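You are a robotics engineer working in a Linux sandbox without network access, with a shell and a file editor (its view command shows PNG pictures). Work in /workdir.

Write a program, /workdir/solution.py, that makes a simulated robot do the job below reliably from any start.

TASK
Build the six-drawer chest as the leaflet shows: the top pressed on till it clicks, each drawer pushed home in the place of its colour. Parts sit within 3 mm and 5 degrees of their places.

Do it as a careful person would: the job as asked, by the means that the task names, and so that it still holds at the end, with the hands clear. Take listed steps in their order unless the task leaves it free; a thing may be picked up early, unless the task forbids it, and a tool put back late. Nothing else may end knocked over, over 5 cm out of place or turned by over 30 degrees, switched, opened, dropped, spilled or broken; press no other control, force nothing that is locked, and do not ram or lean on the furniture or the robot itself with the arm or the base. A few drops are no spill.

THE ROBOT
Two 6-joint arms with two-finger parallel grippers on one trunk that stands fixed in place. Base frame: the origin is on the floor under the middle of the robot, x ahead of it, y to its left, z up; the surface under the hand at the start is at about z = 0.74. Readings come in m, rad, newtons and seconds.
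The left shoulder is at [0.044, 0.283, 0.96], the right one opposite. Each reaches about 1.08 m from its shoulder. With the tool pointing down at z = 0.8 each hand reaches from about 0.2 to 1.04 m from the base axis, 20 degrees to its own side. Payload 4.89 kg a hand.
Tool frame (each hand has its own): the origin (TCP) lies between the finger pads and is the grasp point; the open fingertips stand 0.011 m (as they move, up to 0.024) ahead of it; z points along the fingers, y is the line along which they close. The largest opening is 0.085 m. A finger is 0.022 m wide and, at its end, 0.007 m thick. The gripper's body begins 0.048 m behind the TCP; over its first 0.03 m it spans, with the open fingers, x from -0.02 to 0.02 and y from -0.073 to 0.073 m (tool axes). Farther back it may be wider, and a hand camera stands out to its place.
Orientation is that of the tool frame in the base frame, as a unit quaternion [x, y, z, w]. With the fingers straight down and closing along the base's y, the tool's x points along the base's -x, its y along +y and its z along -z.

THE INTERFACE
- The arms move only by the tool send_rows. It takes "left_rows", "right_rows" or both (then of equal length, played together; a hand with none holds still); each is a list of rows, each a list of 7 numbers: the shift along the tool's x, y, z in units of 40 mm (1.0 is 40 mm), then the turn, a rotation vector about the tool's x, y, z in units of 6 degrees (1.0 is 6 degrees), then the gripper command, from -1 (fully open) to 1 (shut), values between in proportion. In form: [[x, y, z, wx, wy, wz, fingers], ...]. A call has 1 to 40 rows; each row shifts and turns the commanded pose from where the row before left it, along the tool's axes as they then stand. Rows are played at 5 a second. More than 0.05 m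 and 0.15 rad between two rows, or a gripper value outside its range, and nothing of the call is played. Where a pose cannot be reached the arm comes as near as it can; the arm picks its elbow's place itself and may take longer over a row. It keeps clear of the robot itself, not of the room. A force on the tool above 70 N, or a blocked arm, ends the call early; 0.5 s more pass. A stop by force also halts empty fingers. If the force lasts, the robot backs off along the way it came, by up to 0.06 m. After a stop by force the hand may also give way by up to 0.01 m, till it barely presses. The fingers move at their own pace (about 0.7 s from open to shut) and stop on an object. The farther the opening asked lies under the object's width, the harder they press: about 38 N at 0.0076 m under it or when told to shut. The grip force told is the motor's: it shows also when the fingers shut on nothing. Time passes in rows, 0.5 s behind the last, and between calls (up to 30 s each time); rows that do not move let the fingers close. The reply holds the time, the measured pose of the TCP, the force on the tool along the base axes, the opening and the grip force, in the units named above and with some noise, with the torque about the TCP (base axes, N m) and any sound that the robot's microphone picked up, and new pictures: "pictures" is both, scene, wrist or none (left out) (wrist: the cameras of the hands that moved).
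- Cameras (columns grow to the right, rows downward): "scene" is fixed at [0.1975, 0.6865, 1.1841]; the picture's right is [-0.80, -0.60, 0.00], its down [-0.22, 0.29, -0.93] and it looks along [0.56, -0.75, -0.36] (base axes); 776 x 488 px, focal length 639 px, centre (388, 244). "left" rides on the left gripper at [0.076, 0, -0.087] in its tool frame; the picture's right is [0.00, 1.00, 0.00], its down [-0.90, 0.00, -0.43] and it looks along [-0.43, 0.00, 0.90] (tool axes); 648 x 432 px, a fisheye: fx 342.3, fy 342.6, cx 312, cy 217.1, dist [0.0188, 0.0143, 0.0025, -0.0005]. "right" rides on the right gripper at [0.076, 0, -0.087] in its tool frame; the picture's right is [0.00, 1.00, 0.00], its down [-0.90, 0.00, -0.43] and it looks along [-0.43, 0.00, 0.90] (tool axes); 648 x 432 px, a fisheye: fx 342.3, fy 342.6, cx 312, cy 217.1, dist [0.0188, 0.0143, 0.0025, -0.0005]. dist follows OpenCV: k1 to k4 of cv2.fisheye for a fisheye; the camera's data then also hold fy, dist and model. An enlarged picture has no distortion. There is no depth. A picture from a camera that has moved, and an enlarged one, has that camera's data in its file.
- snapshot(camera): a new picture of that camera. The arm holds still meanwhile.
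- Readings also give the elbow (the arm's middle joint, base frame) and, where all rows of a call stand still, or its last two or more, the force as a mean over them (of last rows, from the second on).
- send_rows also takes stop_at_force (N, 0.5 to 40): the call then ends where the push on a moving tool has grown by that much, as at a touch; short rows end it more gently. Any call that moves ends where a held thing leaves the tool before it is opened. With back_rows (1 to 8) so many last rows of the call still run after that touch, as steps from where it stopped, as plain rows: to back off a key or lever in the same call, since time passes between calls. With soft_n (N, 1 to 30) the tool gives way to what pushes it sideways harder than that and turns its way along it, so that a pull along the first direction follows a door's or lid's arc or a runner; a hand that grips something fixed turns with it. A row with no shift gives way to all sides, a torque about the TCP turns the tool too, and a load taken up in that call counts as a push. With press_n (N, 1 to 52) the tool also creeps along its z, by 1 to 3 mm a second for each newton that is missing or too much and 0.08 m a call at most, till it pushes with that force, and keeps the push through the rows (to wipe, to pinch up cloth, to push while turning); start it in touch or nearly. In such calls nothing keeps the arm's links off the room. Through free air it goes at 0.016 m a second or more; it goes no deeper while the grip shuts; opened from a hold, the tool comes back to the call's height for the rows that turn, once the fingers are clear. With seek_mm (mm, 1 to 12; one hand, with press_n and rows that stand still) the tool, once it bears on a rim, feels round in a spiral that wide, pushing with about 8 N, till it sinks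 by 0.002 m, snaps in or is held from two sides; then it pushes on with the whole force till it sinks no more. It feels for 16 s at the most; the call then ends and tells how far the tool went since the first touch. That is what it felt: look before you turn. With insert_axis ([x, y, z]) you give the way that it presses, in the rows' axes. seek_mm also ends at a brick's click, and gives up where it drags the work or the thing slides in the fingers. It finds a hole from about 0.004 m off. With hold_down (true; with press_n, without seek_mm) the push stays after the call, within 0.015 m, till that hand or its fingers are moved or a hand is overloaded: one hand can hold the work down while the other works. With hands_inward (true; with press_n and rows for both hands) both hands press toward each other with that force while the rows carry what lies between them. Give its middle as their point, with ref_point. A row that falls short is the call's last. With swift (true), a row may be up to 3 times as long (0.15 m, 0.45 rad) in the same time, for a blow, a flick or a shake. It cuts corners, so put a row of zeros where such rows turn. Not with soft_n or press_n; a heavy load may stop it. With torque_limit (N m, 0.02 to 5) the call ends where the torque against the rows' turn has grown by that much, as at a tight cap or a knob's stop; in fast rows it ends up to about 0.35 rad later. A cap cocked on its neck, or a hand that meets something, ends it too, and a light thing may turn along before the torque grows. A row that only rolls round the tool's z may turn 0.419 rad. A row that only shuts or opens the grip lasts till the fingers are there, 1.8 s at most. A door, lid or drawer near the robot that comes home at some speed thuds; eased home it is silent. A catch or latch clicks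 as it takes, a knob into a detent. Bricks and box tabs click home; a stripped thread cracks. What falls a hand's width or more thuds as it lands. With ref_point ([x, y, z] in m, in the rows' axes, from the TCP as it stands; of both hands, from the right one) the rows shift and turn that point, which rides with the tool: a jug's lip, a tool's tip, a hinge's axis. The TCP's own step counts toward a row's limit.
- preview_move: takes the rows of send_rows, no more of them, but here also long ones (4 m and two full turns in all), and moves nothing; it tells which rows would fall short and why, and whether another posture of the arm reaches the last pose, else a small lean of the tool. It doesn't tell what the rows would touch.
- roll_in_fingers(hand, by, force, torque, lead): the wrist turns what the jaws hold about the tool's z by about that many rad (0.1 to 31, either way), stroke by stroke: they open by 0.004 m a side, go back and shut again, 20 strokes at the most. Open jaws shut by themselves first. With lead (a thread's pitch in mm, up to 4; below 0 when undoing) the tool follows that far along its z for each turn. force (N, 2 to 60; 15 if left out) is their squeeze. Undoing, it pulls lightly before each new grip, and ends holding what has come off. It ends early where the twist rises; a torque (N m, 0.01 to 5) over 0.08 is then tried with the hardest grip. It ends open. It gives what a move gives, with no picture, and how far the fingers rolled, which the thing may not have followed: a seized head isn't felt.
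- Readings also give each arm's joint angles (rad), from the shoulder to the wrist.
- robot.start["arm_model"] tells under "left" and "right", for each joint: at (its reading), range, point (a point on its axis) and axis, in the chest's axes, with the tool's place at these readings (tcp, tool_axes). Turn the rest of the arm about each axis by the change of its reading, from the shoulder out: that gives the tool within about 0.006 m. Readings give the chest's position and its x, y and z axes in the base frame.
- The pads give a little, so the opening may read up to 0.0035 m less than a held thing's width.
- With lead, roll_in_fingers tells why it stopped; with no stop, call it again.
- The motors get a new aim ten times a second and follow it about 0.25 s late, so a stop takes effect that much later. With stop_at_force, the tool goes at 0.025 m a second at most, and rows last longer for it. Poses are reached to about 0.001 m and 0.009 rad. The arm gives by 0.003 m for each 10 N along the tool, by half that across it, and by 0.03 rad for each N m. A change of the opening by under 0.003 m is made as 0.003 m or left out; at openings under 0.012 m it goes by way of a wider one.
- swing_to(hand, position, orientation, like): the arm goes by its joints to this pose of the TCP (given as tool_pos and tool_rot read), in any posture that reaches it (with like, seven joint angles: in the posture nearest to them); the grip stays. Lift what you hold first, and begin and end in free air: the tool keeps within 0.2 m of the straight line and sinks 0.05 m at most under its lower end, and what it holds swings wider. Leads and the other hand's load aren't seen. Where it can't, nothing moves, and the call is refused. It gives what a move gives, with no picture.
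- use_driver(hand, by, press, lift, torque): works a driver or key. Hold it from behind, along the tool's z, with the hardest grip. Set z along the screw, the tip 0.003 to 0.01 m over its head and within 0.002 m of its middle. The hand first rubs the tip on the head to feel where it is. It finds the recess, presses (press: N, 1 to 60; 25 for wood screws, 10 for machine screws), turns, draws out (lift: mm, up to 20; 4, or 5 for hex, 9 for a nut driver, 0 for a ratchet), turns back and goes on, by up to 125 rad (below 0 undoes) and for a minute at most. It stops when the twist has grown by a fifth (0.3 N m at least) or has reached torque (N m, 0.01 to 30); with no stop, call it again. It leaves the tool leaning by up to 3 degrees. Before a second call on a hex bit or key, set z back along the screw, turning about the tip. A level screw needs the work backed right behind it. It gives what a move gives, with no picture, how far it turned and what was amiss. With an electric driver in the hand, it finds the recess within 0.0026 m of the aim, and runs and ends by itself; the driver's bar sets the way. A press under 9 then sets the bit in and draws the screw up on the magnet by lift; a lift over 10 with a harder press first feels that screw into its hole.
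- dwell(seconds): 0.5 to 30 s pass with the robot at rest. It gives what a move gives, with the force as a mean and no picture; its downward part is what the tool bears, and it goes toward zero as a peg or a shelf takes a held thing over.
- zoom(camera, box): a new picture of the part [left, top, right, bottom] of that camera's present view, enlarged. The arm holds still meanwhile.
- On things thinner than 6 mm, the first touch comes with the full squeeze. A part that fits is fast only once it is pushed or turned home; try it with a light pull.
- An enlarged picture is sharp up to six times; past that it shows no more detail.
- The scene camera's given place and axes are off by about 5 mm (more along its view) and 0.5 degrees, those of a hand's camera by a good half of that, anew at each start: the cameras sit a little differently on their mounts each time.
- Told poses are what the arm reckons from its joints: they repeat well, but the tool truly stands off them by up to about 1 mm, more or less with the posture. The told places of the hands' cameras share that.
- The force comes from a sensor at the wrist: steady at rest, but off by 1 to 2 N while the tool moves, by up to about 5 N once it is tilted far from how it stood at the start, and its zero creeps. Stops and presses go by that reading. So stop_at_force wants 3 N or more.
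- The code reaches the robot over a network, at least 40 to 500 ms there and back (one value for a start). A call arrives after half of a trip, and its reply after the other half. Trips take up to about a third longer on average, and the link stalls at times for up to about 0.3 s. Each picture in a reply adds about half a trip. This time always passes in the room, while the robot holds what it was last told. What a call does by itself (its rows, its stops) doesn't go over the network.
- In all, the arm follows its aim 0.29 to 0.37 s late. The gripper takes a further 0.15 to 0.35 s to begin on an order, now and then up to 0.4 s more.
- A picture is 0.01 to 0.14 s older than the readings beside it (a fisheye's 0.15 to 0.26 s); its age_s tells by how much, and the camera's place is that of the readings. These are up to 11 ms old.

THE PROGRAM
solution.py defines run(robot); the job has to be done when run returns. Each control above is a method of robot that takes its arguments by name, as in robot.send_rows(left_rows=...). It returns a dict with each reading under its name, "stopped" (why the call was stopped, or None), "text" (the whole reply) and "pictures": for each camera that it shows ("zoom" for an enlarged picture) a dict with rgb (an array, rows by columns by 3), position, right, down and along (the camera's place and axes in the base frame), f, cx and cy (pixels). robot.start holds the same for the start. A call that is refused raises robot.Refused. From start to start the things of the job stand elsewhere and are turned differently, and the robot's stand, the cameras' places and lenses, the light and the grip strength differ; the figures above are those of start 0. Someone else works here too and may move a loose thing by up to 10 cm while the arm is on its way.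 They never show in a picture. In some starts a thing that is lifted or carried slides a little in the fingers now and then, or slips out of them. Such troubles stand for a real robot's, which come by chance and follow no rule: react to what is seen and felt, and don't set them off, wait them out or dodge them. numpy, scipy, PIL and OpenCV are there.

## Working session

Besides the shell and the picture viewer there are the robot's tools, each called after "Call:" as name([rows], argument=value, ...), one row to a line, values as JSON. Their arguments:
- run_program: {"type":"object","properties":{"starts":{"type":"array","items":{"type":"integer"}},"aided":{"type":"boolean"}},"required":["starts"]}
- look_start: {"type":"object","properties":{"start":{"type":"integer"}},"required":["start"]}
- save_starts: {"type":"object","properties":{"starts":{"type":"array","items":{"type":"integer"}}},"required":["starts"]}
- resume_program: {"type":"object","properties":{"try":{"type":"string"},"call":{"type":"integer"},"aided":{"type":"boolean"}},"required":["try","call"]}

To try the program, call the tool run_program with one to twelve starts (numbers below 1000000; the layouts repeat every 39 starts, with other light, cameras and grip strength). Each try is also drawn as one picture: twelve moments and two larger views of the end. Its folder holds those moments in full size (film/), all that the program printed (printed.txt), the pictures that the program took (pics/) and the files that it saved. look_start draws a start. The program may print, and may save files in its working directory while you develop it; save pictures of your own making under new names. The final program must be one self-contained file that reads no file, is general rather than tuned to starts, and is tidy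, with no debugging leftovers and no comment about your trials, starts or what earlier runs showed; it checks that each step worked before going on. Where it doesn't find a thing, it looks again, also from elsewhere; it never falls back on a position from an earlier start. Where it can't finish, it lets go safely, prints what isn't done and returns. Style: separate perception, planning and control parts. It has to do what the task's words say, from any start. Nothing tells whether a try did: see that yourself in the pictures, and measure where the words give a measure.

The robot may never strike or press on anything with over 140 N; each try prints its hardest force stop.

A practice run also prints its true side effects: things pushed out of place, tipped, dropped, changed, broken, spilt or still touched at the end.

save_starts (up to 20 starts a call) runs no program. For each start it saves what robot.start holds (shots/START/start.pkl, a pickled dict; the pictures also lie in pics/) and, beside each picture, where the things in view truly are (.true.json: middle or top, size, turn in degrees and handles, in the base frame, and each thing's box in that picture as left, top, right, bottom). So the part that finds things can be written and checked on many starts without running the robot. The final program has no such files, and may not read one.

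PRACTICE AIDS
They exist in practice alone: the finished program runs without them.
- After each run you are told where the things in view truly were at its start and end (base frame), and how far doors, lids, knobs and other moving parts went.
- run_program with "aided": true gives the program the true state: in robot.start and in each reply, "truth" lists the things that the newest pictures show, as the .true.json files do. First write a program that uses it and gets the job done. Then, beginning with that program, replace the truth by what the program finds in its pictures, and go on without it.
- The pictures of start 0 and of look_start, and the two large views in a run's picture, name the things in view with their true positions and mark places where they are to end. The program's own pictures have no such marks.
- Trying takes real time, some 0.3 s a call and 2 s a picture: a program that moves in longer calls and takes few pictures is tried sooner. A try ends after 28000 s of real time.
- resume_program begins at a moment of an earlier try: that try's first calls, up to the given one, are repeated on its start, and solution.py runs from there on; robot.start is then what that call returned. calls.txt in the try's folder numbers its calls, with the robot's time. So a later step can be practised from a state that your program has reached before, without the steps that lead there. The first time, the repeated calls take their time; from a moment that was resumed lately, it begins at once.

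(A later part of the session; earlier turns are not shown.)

```bash
cd /workdir && cat src/p7_build.py
```

```text
class Builder:
    """Carries out the steps of the leaflet."""

    ATTEMPTS = 6

    def __init__(self, robot):
        self.cell = Cell(robot)
        self.scene, self.survey, self.handler = self.cell.scene, Survey(self.cell), Handler(self.cell)
        self.done = {}              # for each finished step's title, the arm and the part
        self.clicks_before_top = 0

    def at(self, relative):
        return self.scene.frame.pose @ relative

    def carry_out(self, step):
        """Builds one part in, or checks one that was built in before.

        After trouble it frees the hands, looks at all parts afresh and tries again.
        """
        arm, part = self.done.pop(step.title, (None, None))
        for attempt in range(self.ATTEMPTS):
            try:
                if attempt:
                    self.stand_down()
                if part is None or part.seat is None:
                    if attempt:
                        checkpoint(self.cell, "stood down")  # DBG
                        self.survey.find_parts()
                        checkpoint(self.cell, "surveyed again")  # DBG
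                    arm, part = self.set_in(step)
                self.bring_home(arm, part, step)
                self.done[step.title] = arm, part
                return
            except Trouble as trouble:
                print(f"{step.title}: {trouble}")
                debug_print("TROUBLE", trouble)  # DBG
                if STOP_AT_TROUBLE: raise  # DBG
        raise Trouble(f"{step.title} did not go in")

    def set_in(self, step):
        """Fetches a part and leaves it in or on its place; gives the arm and the part."""
        insert = {TOP: self.insert_top, SHELF: self.feed_in, DRAWER: self.feed_in}.get(step.shape, self.insert_plate)
        arm = self.fetch(step)
        part = arm.held
        checkpoint(self.cell, "fetched")  # DBG
        try:
            insert(arm, step)
        except Lost as lost:
            if np.linalg.norm(offset(self.at(step.seat), lost.last_pose)[0]) > 125:
                raise
            print(f"{step.title}: {lost} at its place")
            part.pose = lost.last_pose
            self.handler.release(arm, away=70 * step.outward)
        return arm, part

    def stand_down(self):
        """Puts down what a hand holds, and brings both hands away from the work."""
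        arms = self.cell.arms.values()
        for arm in arms:
            if arm.held:
                try:
                    self.handler.put_back(arm)
                except Trouble as trouble:
                    print(f"On putting a part back: {trouble}")
        for arm in arms:
            if arm.held:
                self.handler.lay_down(arm)
        for arm in arms:
            self.cell.park(arm)

    def withdraw(self):
        """Ends with empty hands, clear of the work; a hand that cannot put its part down lets go where it is."""
        for attempt in range(3):
            try:
                for arm in self.cell.arms.values():
                    if arm.held and attempt == 2:
                        self.handler.release(arm)
                return self.stand_down()
            except Trouble as trouble:
                print(f"On withdrawing: {trouble}")

    def fetch(self, step):
        """Takes up a part for the step, one that has fallen first, so that it can be carried in; gives the arm.

        A drawer that no hand can take the right way round is first put down in front of the chest.
        """
        scene, handler = self.scene, self.handler
        parts = [part for part in scene.loose() if step.suits(part)]
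        if not parts:
            raise Trouble("the part for it is not to be seen")
        if step.shape in (SHELF, DRAWER):
            parts = self.clear_lane(step) or parts
        grips, places = BUILDING_GRIPS[step.shape], [self.at(step.seat) @ place for place in way_in(step)]
        for level in (False, True):
            group = [part for part in parts if scene.rests_level(part) == level]
            arm = handler.take(group, grips, places)
            if not arm and group and step.shape is DRAWER:
                drawer = handler.move_drawer(group, scene.free_places([*map(self.at, TURNING_PLACES)], group))
                arm = drawer and handler.take([drawer], grips, places)
            arm = arm or handler.take_and_pass(group, grips, places)
            if arm:
                return arm
        raise Trouble("no hand can take the part where it lies and bring it to its place")

    def clear_lane(self, step):
        """Moves aside the drawers that lie in front of the step's opening, but for one that is to go in there."""
        space = lane(step).at(self.scene.frame.pose)
        blocking = [part for part in self.scene.loose() if part.shape is DRAWER and part.hull.clearance(space) < 0]
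        wanted = [part for part in blocking if step.suits(part)][:1]
        for drawer in blocking:
            if drawer not in wanted:
                places = self.scene.free_places([*map(self.at, SPARE_PLACES)], [drawer], space)
                if not self.handler.move_drawer([drawer], places):
                    raise Trouble(f"no hand can move the {drawer.name} out of the way")
        return wanted

    def insert_plate(self, arm, step):
        part, handler, seat = arm.held, self.handler, step.seat
        self.thread(arm, seat, [self.at(seat) @ place for place in way_in(step)])
        # The fingers cannot follow the back sheet quite to the floor; it slides down the last bit by itself.
        lowest = -1.5 if step.shape is UPRIGHT else next(
            (z for z in range(40) if handler.room(arm, arm.tool_for(self.at(seat) @ shift(z=z)), 14, part) > 1.5), 40)
        met = arm.feel(arm.tool_for(self.at(seat) @ shift(z=lowest)), force=8, step=5)
        debug_print("  down", lowest, met, describe(inverse(self.at(seat)) @ part.pose), arm.force)  # DBG
        handler.release(arm, arm.grip.width + 12, (0, 0, 40))

    def thread(self, arm, seat, places):
        """Threads the held plate into its two grooves, one corner after the other."""
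        part, helper = arm.held, self.cell.other(arm)
        half = part.shape.solid.halves[:, 0].max()
        corners = np.array([(-half, 0, 0), (half, 0, 0)])
        hand_end = np.sign(arm.grip.tool[0, 3] - 1)
        tilt = np.degrees(1.75 / half)

        def entering(along, aside, height, tilt):
            """The plate over the grooves, with the corner under the hand lower than the other."""
            return (self.at(seat) @ shift(-hand_end * along, aside, POST_TOP - FLOOR + height)
                    @ about((hand_end * half, 0, 0), turn(y=hand_end * tilt)))

        self.cell.travel(arm, arm.tool_for(entering(0, 0, 18, tilt)))
        across = -helper.side * (80 if part.shape is UPRIGHT else 40)
        self.cell.go_to_view(helper, entering(0, 0, 30, 0)[:3, 3], 300, across, 40)
        region = transform(entering(0, 0, 0, 0), grid((-half - 15, half + 15), (-15, 15), (-30, 125)))
        self.handler.gauge(arm, region, helper, places)
        for aside in (0, 0, 0.4, -0.4, 0.8, -0.8):
            arm.move(arm.tool_for(entering(0.7, aside, 4, tilt)), step=10)
            self.handler.gauge(arm, region, helper, places)
            arm.settle(entering(0.7, aside, 3, tilt), corners, (0.4, 0.25, 0.6))
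            stages = ((0.7, -4.5, tilt), (-0.7, -4.5, tilt), (-0.3, -7, 0), (0, -20, 0))
            met = arm.feel(*(arm.tool_for(entering(along, aside, height, lean)) for along, height, lean in stages), force=3.5, step=1)
            debug_print("  threaded", not met, transform(inverse(entering(0, 0, 0, 0)) @ part.pose, corners).round(2).tolist(), arm.force)  # DBG
            if not met:
                return
            arm.move(shift(z=entering(0, 0, 8, 0)[2, 3] - part.pose[2, 3]) @ arm.aim, step=4)
            self.handler.gauge(arm, region, helper, places)
        raise Trouble(f"the {part.name} does not go into its grooves")

    def insert_top(self, arm, step):
        """Lowers the top onto its two pins."""
        part, helper = arm.held, self.cell.other(arm)
        holes = grid((-57.3,), (-65.8, 65.8), (0,))
        region = transform(self.at(step.seat), grid((-65, 65), (-85, 85), (-50, 25)))
        self.cell.travel(arm, arm.tool_for(self.at(step.seat) @ shift(z=24)))
        self.cell.go_to_view(helper, self.at(step.seat)[:3, 3], 300, -80 * helper.side, 40)
        self.clicks_before_top = self.cell.clicks
        for x, y in ((0, 0), (0, 0), (0.6, 0), (-0.6, 0), (0, 0.6), (0, -0.6)):
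            self.handler.gauge(arm, region, helper, [self.at(step.seat)])
            arm.settle(self.at(step.seat) @ shift(x, y, 11), holes, (0.5, 0.5, 1))
            arm.feel(arm.tool_for(self.at(step.seat) @ shift(x, y, -2)), force=5, step=1)
            debug_print("  down", describe(inverse(self.at(step.seat)) @ part.pose), arm.force)  # DBG
            self.handler.gauge(arm, region, helper)
            if np.abs(transform(inverse(self.at(step.seat)) @ part.pose, holes) - holes).max() < 3:
                return self.handler.release(arm, away=(0, 0, 40))
            arm.move(shift(z=15) @ arm.aim, step=5)
        raise Trouble("the top does not go onto its pins")

    def feed_in(self, arm, step):
        """Feeds a shelf or a drawer into its opening, as far as the fingers can follow."""
        part = arm.held
        start, ready, *inward = feeding_path(step)
        region = transform(self.at(step.seat), grid((-110, 0), (-60, 60), (-12, 75)))
        self.handler.lower(arm, self.at(step.seat) @ start)
        for aside, higher in ((0, 0), (0, 0), (0, 1), (0, -1), (0.8, 0), (-0.8, 0)):
            self.handler.gauge(arm, region, places=[self.at(step.seat) @ place for place in way_in(step)])
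            opening = self.at(step.seat) @ shift(0, aside, higher)
            arm.settle(opening @ ready, grid((0, 112), (0,), (0,)), (1, 0.5, 0.7))
            met = arm.feel(*(arm.tool_for(opening @ place) for place in inward), force=4, step=3)
            debug_print("  slid", met, describe(inverse(self.at(step.seat)) @ part.pose), arm.force)  # DBG
            if not met:
                arm.feel(shift(z=0.3 - inward[-1][2, 3] - higher) @ arm.aim, force=3, step=2)
                return self.handler.release(arm, away=(-70, 0, 10))
            arm.move(shift(x=(opening @ start)[0, 3] - part.pose[0, 3]) @ arm.aim, step=5)
        raise Trouble(f"the {part.name} does not go into its opening")

    def standing_out(self, arm, part, step):
        """Looks how far a part stands out of its seat; zero where it is home."""
        scene, seat = self.scene, self.at(step.seat)
        expected = float(np.clip(offset(seat, part.pose)[0] @ step.outward, 0, 70))
        distances = [0 if part.shape is BACK else expected, *range(0, 72, 8)]
        outer_end = part.shape.outer_edges(step.outward, 45)[:, :3]
        region = np.vstack([transform(seat @ pose(out * step.outward), outer_end) for out in (-25, expected + 25)])
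        self.cell.park(self.cell.other(arm))
        for yaw, pitch in ((-20 * arm.side, 20), (0, 35), (20 * arm.side, 20), (-45 * arm.side, 35)):
            self.cell.go_to_view(arm, region.mean(0), 260, yaw, pitch)
            chest, seen = scene.chest(part), Body(part.shape, seat)
            views = [self.cell.look(arm, region)]
            there = fit_inserted(seen, step.seat, step.outward, distances, chest, views, scene.loose(part))
            distance, angle = offset(chest.pose @ step.seat, seen.pose)
            out = distance @ step.outward
            debug_print("  seat", part.name, float(there), describe(inverse(chest.pose @ step.seat) @ seen.pose), "frame", describe(chest.pose))  # DBG
            debug_draw("seat " + part.name, views, [seen, chest], scene.loose(part))  # DBG
            if there and np.linalg.norm(distance - out * step.outward) < 4 and np.linalg.norm(angle) < 4:
                out *= out > step.tolerance
                part.seat = step.seat @ pose(out * step.outward)
                scene.move_frame(chest.pose)
                return out
        part.seat = None
        raise Trouble(f"the {part.name} is not seen in its place")

    def top_clicked(self):
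        return self.cell.clicks > self.clicks_before_top

    def bring_home(self, arm, part, step):
        """Pushes a part till it is seen to sit in its place, and the top till it clicks as well."""
        for attempt in range(4):
            out = self.standing_out(arm, part, step)
            if not out and (part.shape is not TOP or self.top_clicked()):
                return
            self.push(arm, part, step, out, attempt)
        raise Trouble(f"the {part.name} does not go home")

    def push(self, arm, part, step, out, attempt):
        """Pushes a part home with the shut fingers, harder at each attempt."""
        def tool(distance):
            return self.at(step.seat) @ pose(distance * step.outward) @ touch

        touch = max(pushing_poses(part.shape), key=lambda each: round(min(
            self.handler.ease_at(arm, part, [self.at(step.seat) @ pose(distance * step.outward) @ each
                                             for distance in (0, out + 20)], 0), 2), 1))
        arm.set_opening(0)
        self.cell.travel(arm, tool(out + 20))
        arm.feel(tool(3), force=5 + 3 * attempt, step=4)
        met = arm.feel(tool(-0.7), force=4 + 3 * attempt, step=1)
        debug_print("  pushed", met, (inverse(self.at(step.seat)) @ arm.tool @ inverse(touch))[:3, 3].round(1), arm.force)  # DBG
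        if part.shape is TOP and not self.top_clicked():
            arm.press((0, 0, -15 - 4 * attempt), force=40)
        part.pose = self.at(step.seat)
        arm.move(tool(55), step=15)
        arm.set_opening(68)


def run(robot):
    robot = debug_robot(robot)  # DBG
    builder = Builder(robot)
    steps = []
    if STATE: builder.survey.run = lambda: restore(builder, STATE)  # DBG
    try:
        builder.survey.run()
        checkpoint(builder.cell, "surveyed")  # DBG
        steps = leaflet_steps(builder.scene.colours)
        # Work on one drawer may shift another, so they are all gone over a second time.
        for step in steps + [step for step in steps if step.shape is DRAWER]:
            if step.title in builder.done and len(builder.done) < 15: continue  # DBG
            debug_print("STEP", step.title, step.colour)  # DBG
            builder.carry_out(step)
            checkpoint(builder.cell, "placed")  # DBG
    except Trouble as trouble:
        print(f"Stopping: {trouble}")
        if STOP_AT_TROUBLE: raise  # DBG
    builder.withdraw()
    left_over = [step.title for step in steps if step.title not in builder.done] if steps else ["the whole chest"]
    print(f"Not done: {', '.join(left_over)}" if left_over else "The chest is built.")
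```

```bash
cd /workdir && cat dev/lg.sh; grep -n -i "TROUBLE\|left the tool\|STEP" runs/029_start88/log.txt | cut -c1-220 | head -60
```

```text
# lg.sh RUN [from-pattern]: the log without the calls
grep -v "^\[ *[0-9]*\]     #\|CHECKPOINT\|eases\|candidate\|part in frame\|leaflet cluster\|settled\|marks\|^\[ *[0-9]*\] found\|fits \[[0-9.]*\]" /workdir/runs/$1/log.txt | sed 's/ frame (.*//; s/^\[ *[0-9]*\] //' | cut -c1-150
67:[ 177] STEP the right upright grey
88:[ 277] STEP the middle upright grey
109:[ 363] STEP the left upright grey
130:[ 438] STEP the back sheet grey
157:[ 596] STEP the top grey
183:[ 688] STEP the lower left shelf grey
204:[ 773] STEP the lower right shelf grey
225:[ 848] STEP the upper left shelf grey
246:[ 917] STEP the upper right shelf grey
267:[ 978] STEP the bottom left drawer yellow
272:[ 990] TROUBLE the yellow drawer is no longer where it was
309:[1103] STEP the bottom right drawer blue
329:[1174] STEP the middle left drawer blue
338:[1197]     #396 t=781 right [ 800.6 -387.1  880.6] err [0. 0. 0.] [0. 0. 0.] F [-0.2  0.2  0.8] T [-0.07, 0.08, 0.02] gap 0.3 | stopped in row 5 (right hand): the held thing left the tool; the commanded pose is now t
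339:[1197] TROUBLE the blue drawer slipped out of the right hand
430:[1440] STEP the middle right drawer red
435:[1461]     #474 t=942 right [ 745.3 -407.3  837.7] err [0. 0. 0.] [0. 0. 0.] F [-0.9  0.9 -1.2] T [-0.18, 0.03, 0.04] gap 38.4 | stopped in row 7 (right hand): the held thing left the tool; the commanded pose is now 
436:[1461] TROUBLE the red drawer slipped out of the right hand
454:[1536]     #496 t=988 right [ 726.7 -266.3  956.4] err [0. 0. 0.] [0. 0. 0.] F [-0.5  0.5 -0.7] T [-0.1, -0.03, -0.01] gap 0.0 | heard: thud / stopped in row 18 (right hand): the held thing left the tool; the command
455:[1536] TROUBLE the red drawer slipped out of the right hand
486:[1653] STEP the top left drawer red
508:[1710]     #562 t=1117 right [689.4 -41.5 890.9] err [0. 0. 0.] [0. 0. 0.] F [-0.7  0.7  0.8] T [-0.09, -0.02, -0.04] gap 0.0 | stopped in row 5 (right hand): the held thing left the tool; the commanded pose is now t
509:[1710] TROUBLE the red drawer slipped out of the right hand
536:[1808] STEP the top right drawer yellow
556:[1880] STEP the bottom left drawer yellow
560:[1883] STEP the bottom right drawer blue
564:[1887] STEP the middle left drawer blue
568:[1890] STEP the middle right drawer red
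572:[1894] STEP the top left drawer red
576:[1897] STEP the top right drawer yellow
```

```bash
cd /workdir && for s in 80 81 82 87 88 89 90 91 92 93; do echo "== $s"; grep -h "gauge\|  seat" runs/029_start$s/log.txt | grep -v "part in frame" | awk '{for(i=1;i<=NF;i++) if ($i ~ /^[01]\.[0-9]+$/) {if ($i<0.8) print; break}}' | cut -c1-200; done
```

```text
== 80
== 81
== 82
== 87
== 88
== 89
[ 504]   gauge back sheet 0.6 moved (0.00 1.24 0.01 | -0.06 -0.01 1.45) frame (816.47 -119.83 751.48 | -0.00 0.00 0.01)
== 90
== 91
== 92
== 93
```

```bash
cd /workdir && sed -n 329,345p runs/029_start88/log.txt | cut -c1-260; echo ...; sed -n 428,458p runs/029_start88/log.txt | cut -c1-260; echo; sed -n 500,512p runs/029_start88/log.txt | cut -c1-260; echo; grep -n -B8 -A8 "gauge back sheet 0.6" runs/029_start89/log.txt | cut -c1-260
```

```text
[1174] STEP the middle left drawer blue
[1174]   eases []
[1174]   eases [-26.0, -26.0, -2.0, 0.9]
[1180]     resting fits [0.98, 0.76, 0.68]
[1180]   still there blue drawer 0.98 (1.25 -1.07 -0.89 | -0.00 -0.00 0.03)
[1194]     fits [(1.0, 158)]
[1194]   gauge blue drawer 1.0 moved (0.29 0.04 -0.11 | 0.08 -0.10 0.34) frame (866.91 -70.02 751.88 | -0.00 0.00 0.10)
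[1194]         part in frame (-28.11 -419.89 54.55 | 0.25 0.01 -9.60)
[1194] CHECKPOINT call 395 t=None fetched
[1197]     #396 t=781 right [ 800.6 -387.1  880.6] err [0. 0. 0.] [0. 0. 0.] F [-0.2  0.2  0.8] T [-0.07, 0.08, 0.02] gap 0.3 | stopped in row 5 (right hand): the held thing left the tool; the commanded pose is now the measured one
[1197] TROUBLE the blue drawer slipped out of the right hand
[1200] CHECKPOINT call 397 t=784.1 stood down
[1229]     resting fits [0.19, 0.23, 0.17, 0.22, 0.21, 0.23, 0.21, 0.24, 0.25]
[1229]   candidate drawer (916.35 -520.63 751.78 | 0.00 0.00 164.38) 0.0
[1229]     resting fits [0.88, 0.65, 0.65]
[1229]   candidate drawer (851.91 -219.64 752.79 | -0.00 -0.00 0.00) 0.88
[1230]     resting fits [0.88, 0.71, 0.71]
...
[1440]   seat blue drawer 1.0 (-1.01 -0.21 1.49 | 0.01 0.71 0.07) frame (867.24 -69.95 751.17 | -0.00 -0.00 0.18)
[1440] CHECKPOINT call 467 t=None placed
[1440] STEP the middle right drawer red
[1440]   eases []
[1440]   eases [-5.6, -5.6, -23.2, -23.2, -3.3, -1.7, 3.7, 3.7]
[1450]     resting fits [0.99, 0.71, 0.76]
[1450]   still there red drawer 0.99 (-0.40 -0.34 -0.83 | 0.00 -0.00 0.12)
[1461]     #474 t=942 right [ 745.3 -407.3  837.7] err [0. 0. 0.] [0. 0. 0.] F [-0.9  0.9 -1.2] T [-0.18, 0.03, 0.04] gap 38.4 | stopped in row 7 (right hand): the held thing left the tool; the commanded pose is now the measured one
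[1461] TROUBLE the red drawer slipped out of the right hand
[1466] CHECKPOINT call 475 t=946.8 stood down
[1494]     resting fits [0.89, 0.65, 0.65]
[1494]   candidate drawer (851.74 -219.54 752.86 | -0.00 -0.00 0.03) 0.89
[1495]     resting fits [0.69, 0.84, 0.66, 0.65, 0.56, 0.62]
[1495]   candidate drawer (772.12 -394.32 752.52 | 0.00 -0.00 -154.29) 0.84
[1495]     resting fits [0.9, 0.74, 0.74]
[1495]   candidate drawer (811.57 -420.35 752.50 | -0.00 -0.00 16.73) 0.9
[1495] found [('red drawer', '(-15.96 -149.54 1.69 | 0.00 0.00 -0.14)'), ('red drawer', '(-96.11 -324.08 1.35 | -0.00 0.00 -154.46)'), ('yellow drawer', '(-56.74 -350.22 1.32 | 0.00 -0.00 16.56)')]
[1495] CHECKPOINT call 486 t=None surveyed again
[1495]   eases []
[1495]   eases [-5.6, -5.6, -23.4, -23.4, -3.3, -1.7, 3.7, 3.7]
[1510]     resting fits [1.0, 0.75, 0.75]
[1510]   still there red drawer 1.0 (-0.73 -0.09 -0.56 | 0.00 -0.00 0.09)
[1527]     fits [(0.99, 143)]
[1527]   gauge red drawer 0.99 moved (0.90 -0.37 -0.58 | -0.05 -0.12 0.29) frame (866.91 -70.02 751.88 | -0.00 0.00 0.10)
[1527]         part in frame (-95.79 -323.60 54.84 | -0.14 -0.33 -154.01)
[1527] CHECKPOINT call 495 t=None fetched
[1536]     #496 t=988 right [ 726.7 -266.3  956.4] err [0. 0. 0.] [0. 0. 0.] F [-0.5  0.5 -0.7] T [-0.1, -0.03, -0.01] gap 0.0 | heard: thud / stopped in row 18 (right hand): the held thing left the tool; the commanded pose is now the measured one
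[1536] TROUBLE the red drawer slipped out of the right hand
[1539] CHECKPOINT call 497 t=991.5 stood down
[1567]     resting fits [0.89, 0.65, 0.65]
[1567]   candidate drawer (851.97 -219.73 752.93 | -0.00 -0.00 0.01) 0.89

[1687]   settled after 2 [[-0.31, -0.12, -0.96], [-0.24, -0.29, -0.8]]
[1694]   eases [5.3, 5.3, 5.4, 5.4]
[1698]     resting fits [0.99, 0.78, 0.77]
[1698]   still there red drawer 0.99 (-0.43 0.96 0.13 | -0.00 -0.00 -0.17)
[1708]     fits [(0.97, 144)]
[1708]   gauge red drawer 0.97 moved (0.58 0.15 -0.28 | 0.22 -0.03 0.05) frame (866.60 -69.66 751.66 | -0.00 0.00 0.10)
[1708]         part in frame (-210.86 -9.93 55.47 | 0.05 -0.03 -0.32)
[1708] CHECKPOINT call 561 t=None fetched
[1710]     #562 t=1117 right [689.4 -41.5 890.9] err [0. 0. 0.] [0. 0. 0.] F [-0.7  0.7  0.8] T [-0.09, -0.02, -0.04] gap 0.0 | stopped in row 5 (right hand): the held thing left the tool; the commanded pose is now the measured one
[1710] TROUBLE the red drawer slipped out of the right hand
[1713] CHECKPOINT call 563 t=1120.5 stood down
[1737]     resting fits [0.94, 0.76, 0.76]
[1737]   candidate drawer (655.14 -79.85 752.54 | -0.00 -0.00 -0.21) 0.94

121-[ 481] CHECKPOINT call 139 t=None placed
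122-[ 481] STEP the back sheet grey
123-[ 481]   eases []
124-[ 481]   eases [-17.1, -37.8]
125-[ 485]   chain [('left', '(-45.00 0.00 120.00 | 180.00 45.00 180.00)', 3), ('right', '(33.00 0.00 120.00 | 180.00 50.00 -0.00)', 3)]
126-[ 492]     resting fits [0.89]
127-[ 492]   still there back sheet 0.89 (-0.37 0.17 0.00 | 0.01 0.04 0.02)
128-[ 504]     fits [(0.6, 35)]
129:[ 504]   gauge back sheet 0.6 moved (0.00 1.24 0.01 | -0.06 -0.01 1.45) frame (816.47 -119.83 751.48 | -0.00 0.00 0.01)
130-[ 504]         part in frame (13.19 361.19 53.73 | -1.22 0.47 1.57)
131-[ 504]   hold out [('left', '(-45.55 -0.21 121.05 | 179.92 45.10 178.49)', 3), ('right', '(33.00 0.00 120.00 | 180.00 50.00 -0.00)', 3)] (657.49 -2.88 849.21 | 0.69 -2.01 -89.57)
132-[ 521]     fits [(0.91, 153)]
133-[ 521]   gauge back sheet 0.91 moved (-0.45 -0.53 1.05 | 0.19 -0.08 -1.36) frame (816.99 -119.57 751.18 | -0.00 -0.00 -0.15)
134-[ 521]         part in frame (-159.75 116.91 99.18 | 0.89 -1.73 -90.51)
135-[ 521]   hold out [('left', '(-44.92 -0.34 120.07 | -179.81 45.02 -179.96)', 3), ('right', '(33.00 0.00 120.00 | 180.00 50.00 -0.00)', 3)] (657.10 -2.66 848.89 | 0.08 -1.85 -89.99)
136-[ 550] CHECKPOINT call 161 t=368.3 fetched
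137-[ 573]     fits [(0.86, 116), (0.86, 117), (0.86, 117), (0.59, 65), (0.55, 55), (0.78, 108), (0.85, 117), (0.77, 107)]
```

```bash
cd /workdir && cat src/dbg.py; grep -h -A3 "still there back sheet" runs/02[5-9]_*/log.txt | grep "gauge" | awk '{print $(NF-17), $0}' | cut -c1-90 | sort | head -12; sed -n 125,140p runs/029_start89/calls.txt | cut -c1-200
```

```text
import time as _time, warnings; warnings.filterwarnings("ignore", "Gimbal")
_T0 = _time.time()
def debug_print(*a):
    with open("log.txt", "a") as f: print(f"[{_time.time()-_T0:4.0f}]", *a, file=f)
def describe(m):
    return "(%.2f %.2f %.2f | %.2f %.2f %.2f)" % (*m[:3, 3], *Rotation.from_matrix(m[:3, :3]).as_euler("xyz", degrees=True))
_N = [0]
def overlay(view, bodies, others=()):
    im = ((view.rgb[:, :, ::-1] / 255.) ** 0.8 * 255).astype(np.uint8).copy()
    for b in bodies:
        s = Sighting(view, b, [*bodies, *others])
        if not len(s.edges): continue
        pts, across, off, st, w = s.measure(0.2)
        ok = ((np.abs(off) < 1.6 * w[:, None]) & (st > 0)).any(1)
        for q, k in zip(view.project(pts)[0], ok):
            cv2.circle(im, tuple(((q - 0.5) * 16).astype(int)), 8, (0, 255, 0) if k else (255, 0, 255), -1, cv2.LINE_AA, 4)
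    return im
def debug_draw(tag, views, bodies, others=()):
    _N[0] += 1
    if not views: return
    cv2.imwrite(f"d{_N[0]:03d}_{tag.replace(' ', '_')}.jpg", np.hstack([overlay(v, bodies, others) for v in views]), [cv2.IMWRITE_JPEG_QUALITY, 92])
import pickle as _pickle, base64 as _b64
VERBOSE = [False]
def debug_reply(arm, reply):
    extra = [l for l in reply["text"].split("\n") if not l.startswith(("left_", "right_", "time:", "chest ", "left joints allow", "right joints allow"))]
    extra = [l for l in extra if not l.startswith("stops so far")]
    if any("leant" in l for l in extra): print("LEANT", arm.robot.n, extra)
    if VERBOSE[0] or extra or reply["stopped"]:
        d, a = offset(arm.aim, arm.tool)
        debug_print(f"    #{arm.robot.n} t={reply['time']:.0f}", arm.hand, arm.tool[:3, 3].round(1), "err", (arm.tool[:3, 3] - arm.aim[:3, 3]).round(1), a.round(1), "F", arm.force.round(1), "T", reply[arm.hand + "_ft_torque"], "gap", round(arm.opening, 1), "|", " / ".join(extra)[:400])
class Counting:
    def __init__(s, robot, n=0):
        s._r = robot; s.n = n; s.start = dict(robot.start); s.Refused = robot.Refused; s.last = robot.start
    def __getattr__(s, name):
        f = getattr(s._r, name)
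        def call(*a, **k):
            s.n += 1; s.last = f(*a, **k); return s.last
        return call
SHAPES = lambda: {s.name: s for s in (FRAME, UPRIGHT, BACK, TOP, SHELF, DRAWER)}
def checkpoint(b, tag):
    sc = b.scene; bodies = sc.bodies
    st = dict(n=b.robot.n, tag=tag, bodies=[(x.shape.name, x.pose, x.colour, x.seat) for x in bodies], colours=sc.colours, datum=sc.datum, homes=[(x.shape.name, x.pose, x.colour) for x in sc.homes],
              leaflet=(sc.leaflet.centres, sc.leaflet.axes, sc.leaflet.halves), model=b.robot.start["arm_model"], taken={h: a.taken_from for h, a in b.arms.items()},
              arms={h: (a.aim, a.command, a.camera.mount_error, bodies.index(a.held) if a.held else None, a.in_hand, a.grip and (a.grip.tool, a.grip.width, a.grip.opening, a.grip.outward)) for h, a in b.arms.items()})
    _pickle.dump(st, open(f"state_{b.robot.n:04d}.pkl", "wb"))
    debug_print(f"CHECKPOINT call {b.robot.n} t={b.robot.last.get('time')} {tag}")
def restore(builder, st):
    b = builder.cell
    bodies = [Body(SHAPES()[n], p, c, s) for n, p, c, s in st["bodies"]]
    sc = b.scene; sc.frame, sc.parts, sc.colours, sc.leaflet, sc.surveyed = bodies[0], bodies[1:], st["colours"], Boxes(*st["leaflet"]), True
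    sc.datum = st.get("datum", sc.frame.pose)
    sc.homes = [Body(SHAPES()[n], p, c) for n, p, c in st["homes"]]
    sc.stands = Boxes.joined(Boxes.spanning(STANDS.get(home.shape, [])).at(home.pose) for home in sc.homes)
    for h, (aim, cmd, me, held, inh, grip) in st["arms"].items():
        a = b.arms[h]; a.aim, a.command, a.camera.mount_error, a.in_hand = aim, cmd, me, inh
        a.grip = grip and Grip(*grip)
        a.taken_from = st.get("taken", {}).get(h)
        a.held = bodies[held] if held is not None else None
    for step in leaflet_steps(sc.colours):
        for part in sc.built_in():
            if part.shape is step.shape and np.linalg.norm(part.seat[:3, 3] - step.seat[:3, 3]) < 6:
                part.seat = step.seat; builder.done[step.title] = b.right, part
STATE = None
STOP_AT_TROUBLE = False
def debug_robot(robot):
    r = Counting(robot, STATE["n"] if STATE else 0)
    if STATE: r.start["arm_model"] = STATE["model"]
    return r
sheet [ 372]   gauge back sheet 0.87 moved (-0.00 0.27 -0.00 | 0.14 0.00 -0.14) frame (815
sheet [ 375]   gauge back sheet 0.86 moved (-0.00 -0.50 0.00 | -0.25 0.00 -0.03) frame (86
sheet [ 400]   gauge back sheet 0.87 moved (-0.00 -0.54 0.00 | -0.24 -0.00 -0.31) frame (8
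sheet [ 400]   gauge back sheet 0.9 moved (-0.00 0.03 -0.00 | 0.00 0.00 0.23) frame (866.7
sheet [ 402]   gauge back sheet 0.69 moved (0.00 0.17 0.00 | 0.11 -0.00 -0.08) frame (866.
sheet [ 434]   gauge back sheet 0.84 moved (-0.00 0.01 0.00 | -0.09 0.00 0.05) frame (866.
sheet [ 434]   gauge back sheet 0.93 moved (0.00 0.07 0.00 | -0.04 -0.00 -0.04) frame (866
sheet [ 441]   gauge back sheet 0.92 moved (-0.00 -0.24 0.00 | -0.10 -0.00 -0.24) frame (8
sheet [ 453]   gauge back sheet 0.93 moved (-0.00 0.11 -0.00 | 0.11 0.00 0.04) frame (866.
sheet [ 457]   gauge back sheet 0.92 moved (0.00 0.41 0.00 | 0.18 -0.00 0.10) frame (866.6
sheet [ 458]   gauge back sheet 0.93 moved (-0.00 -0.49 -0.00 | 0.06 0.00 -0.47) frame (86
sheet [ 461]   gauge back sheet 0.81 moved (-0.00 0.53 0.00 | -0.09 -0.00 0.95) frame (816
125 284.5 s zoom
126 285.0 s zoom
127 287.1 s send_rows
128 288.9 s send_rows
129 290.8 s send_rows
130 292.6 s send_rows
131 294.5 s send_rows
132 296.4 s send_rows
133 303.8 s send_rows
134 309.3 s send_rows
135 310.8 s send_rows
136 312.7 s send_rows
137 316.6 s send_rows
138 318.7 s send_rows
139 319.0 s zoom
140 323.4 s send_rows
```

```bash
cd /workdir && ls runs/029_start89/d0*back* ; grep -l "gap" runs/*/log.txt | wc -l; grep -h "gap [0-4]\.[0-9] " runs/0[12]*/log.txt | awk '{for(i=1;i<=NF;i++) if($i=="gap") print $(i+1)}' | sort -n | uniq -c | head -50
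```

```text
runs/029_start89/d016_there_back_sheet.jpg
runs/029_start89/d017_gauge_back_sheet.jpg
runs/029_start89/d018_gauge_back_sheet.jpg
runs/029_start89/d019_gauge_back_sheet.jpg
runs/029_start89/d020_gauge_back_sheet.jpg
runs/029_start89/d021_seat_back_sheet.jpg
102
    456 0.0
      1 0.3
      3 2.3
     36 2.4
      5 2.5
      3 2.6
     22 2.7
     59 2.8
     58 2.9
      1 3.1
      2 3.2
      1 3.5
      1 4.4
```

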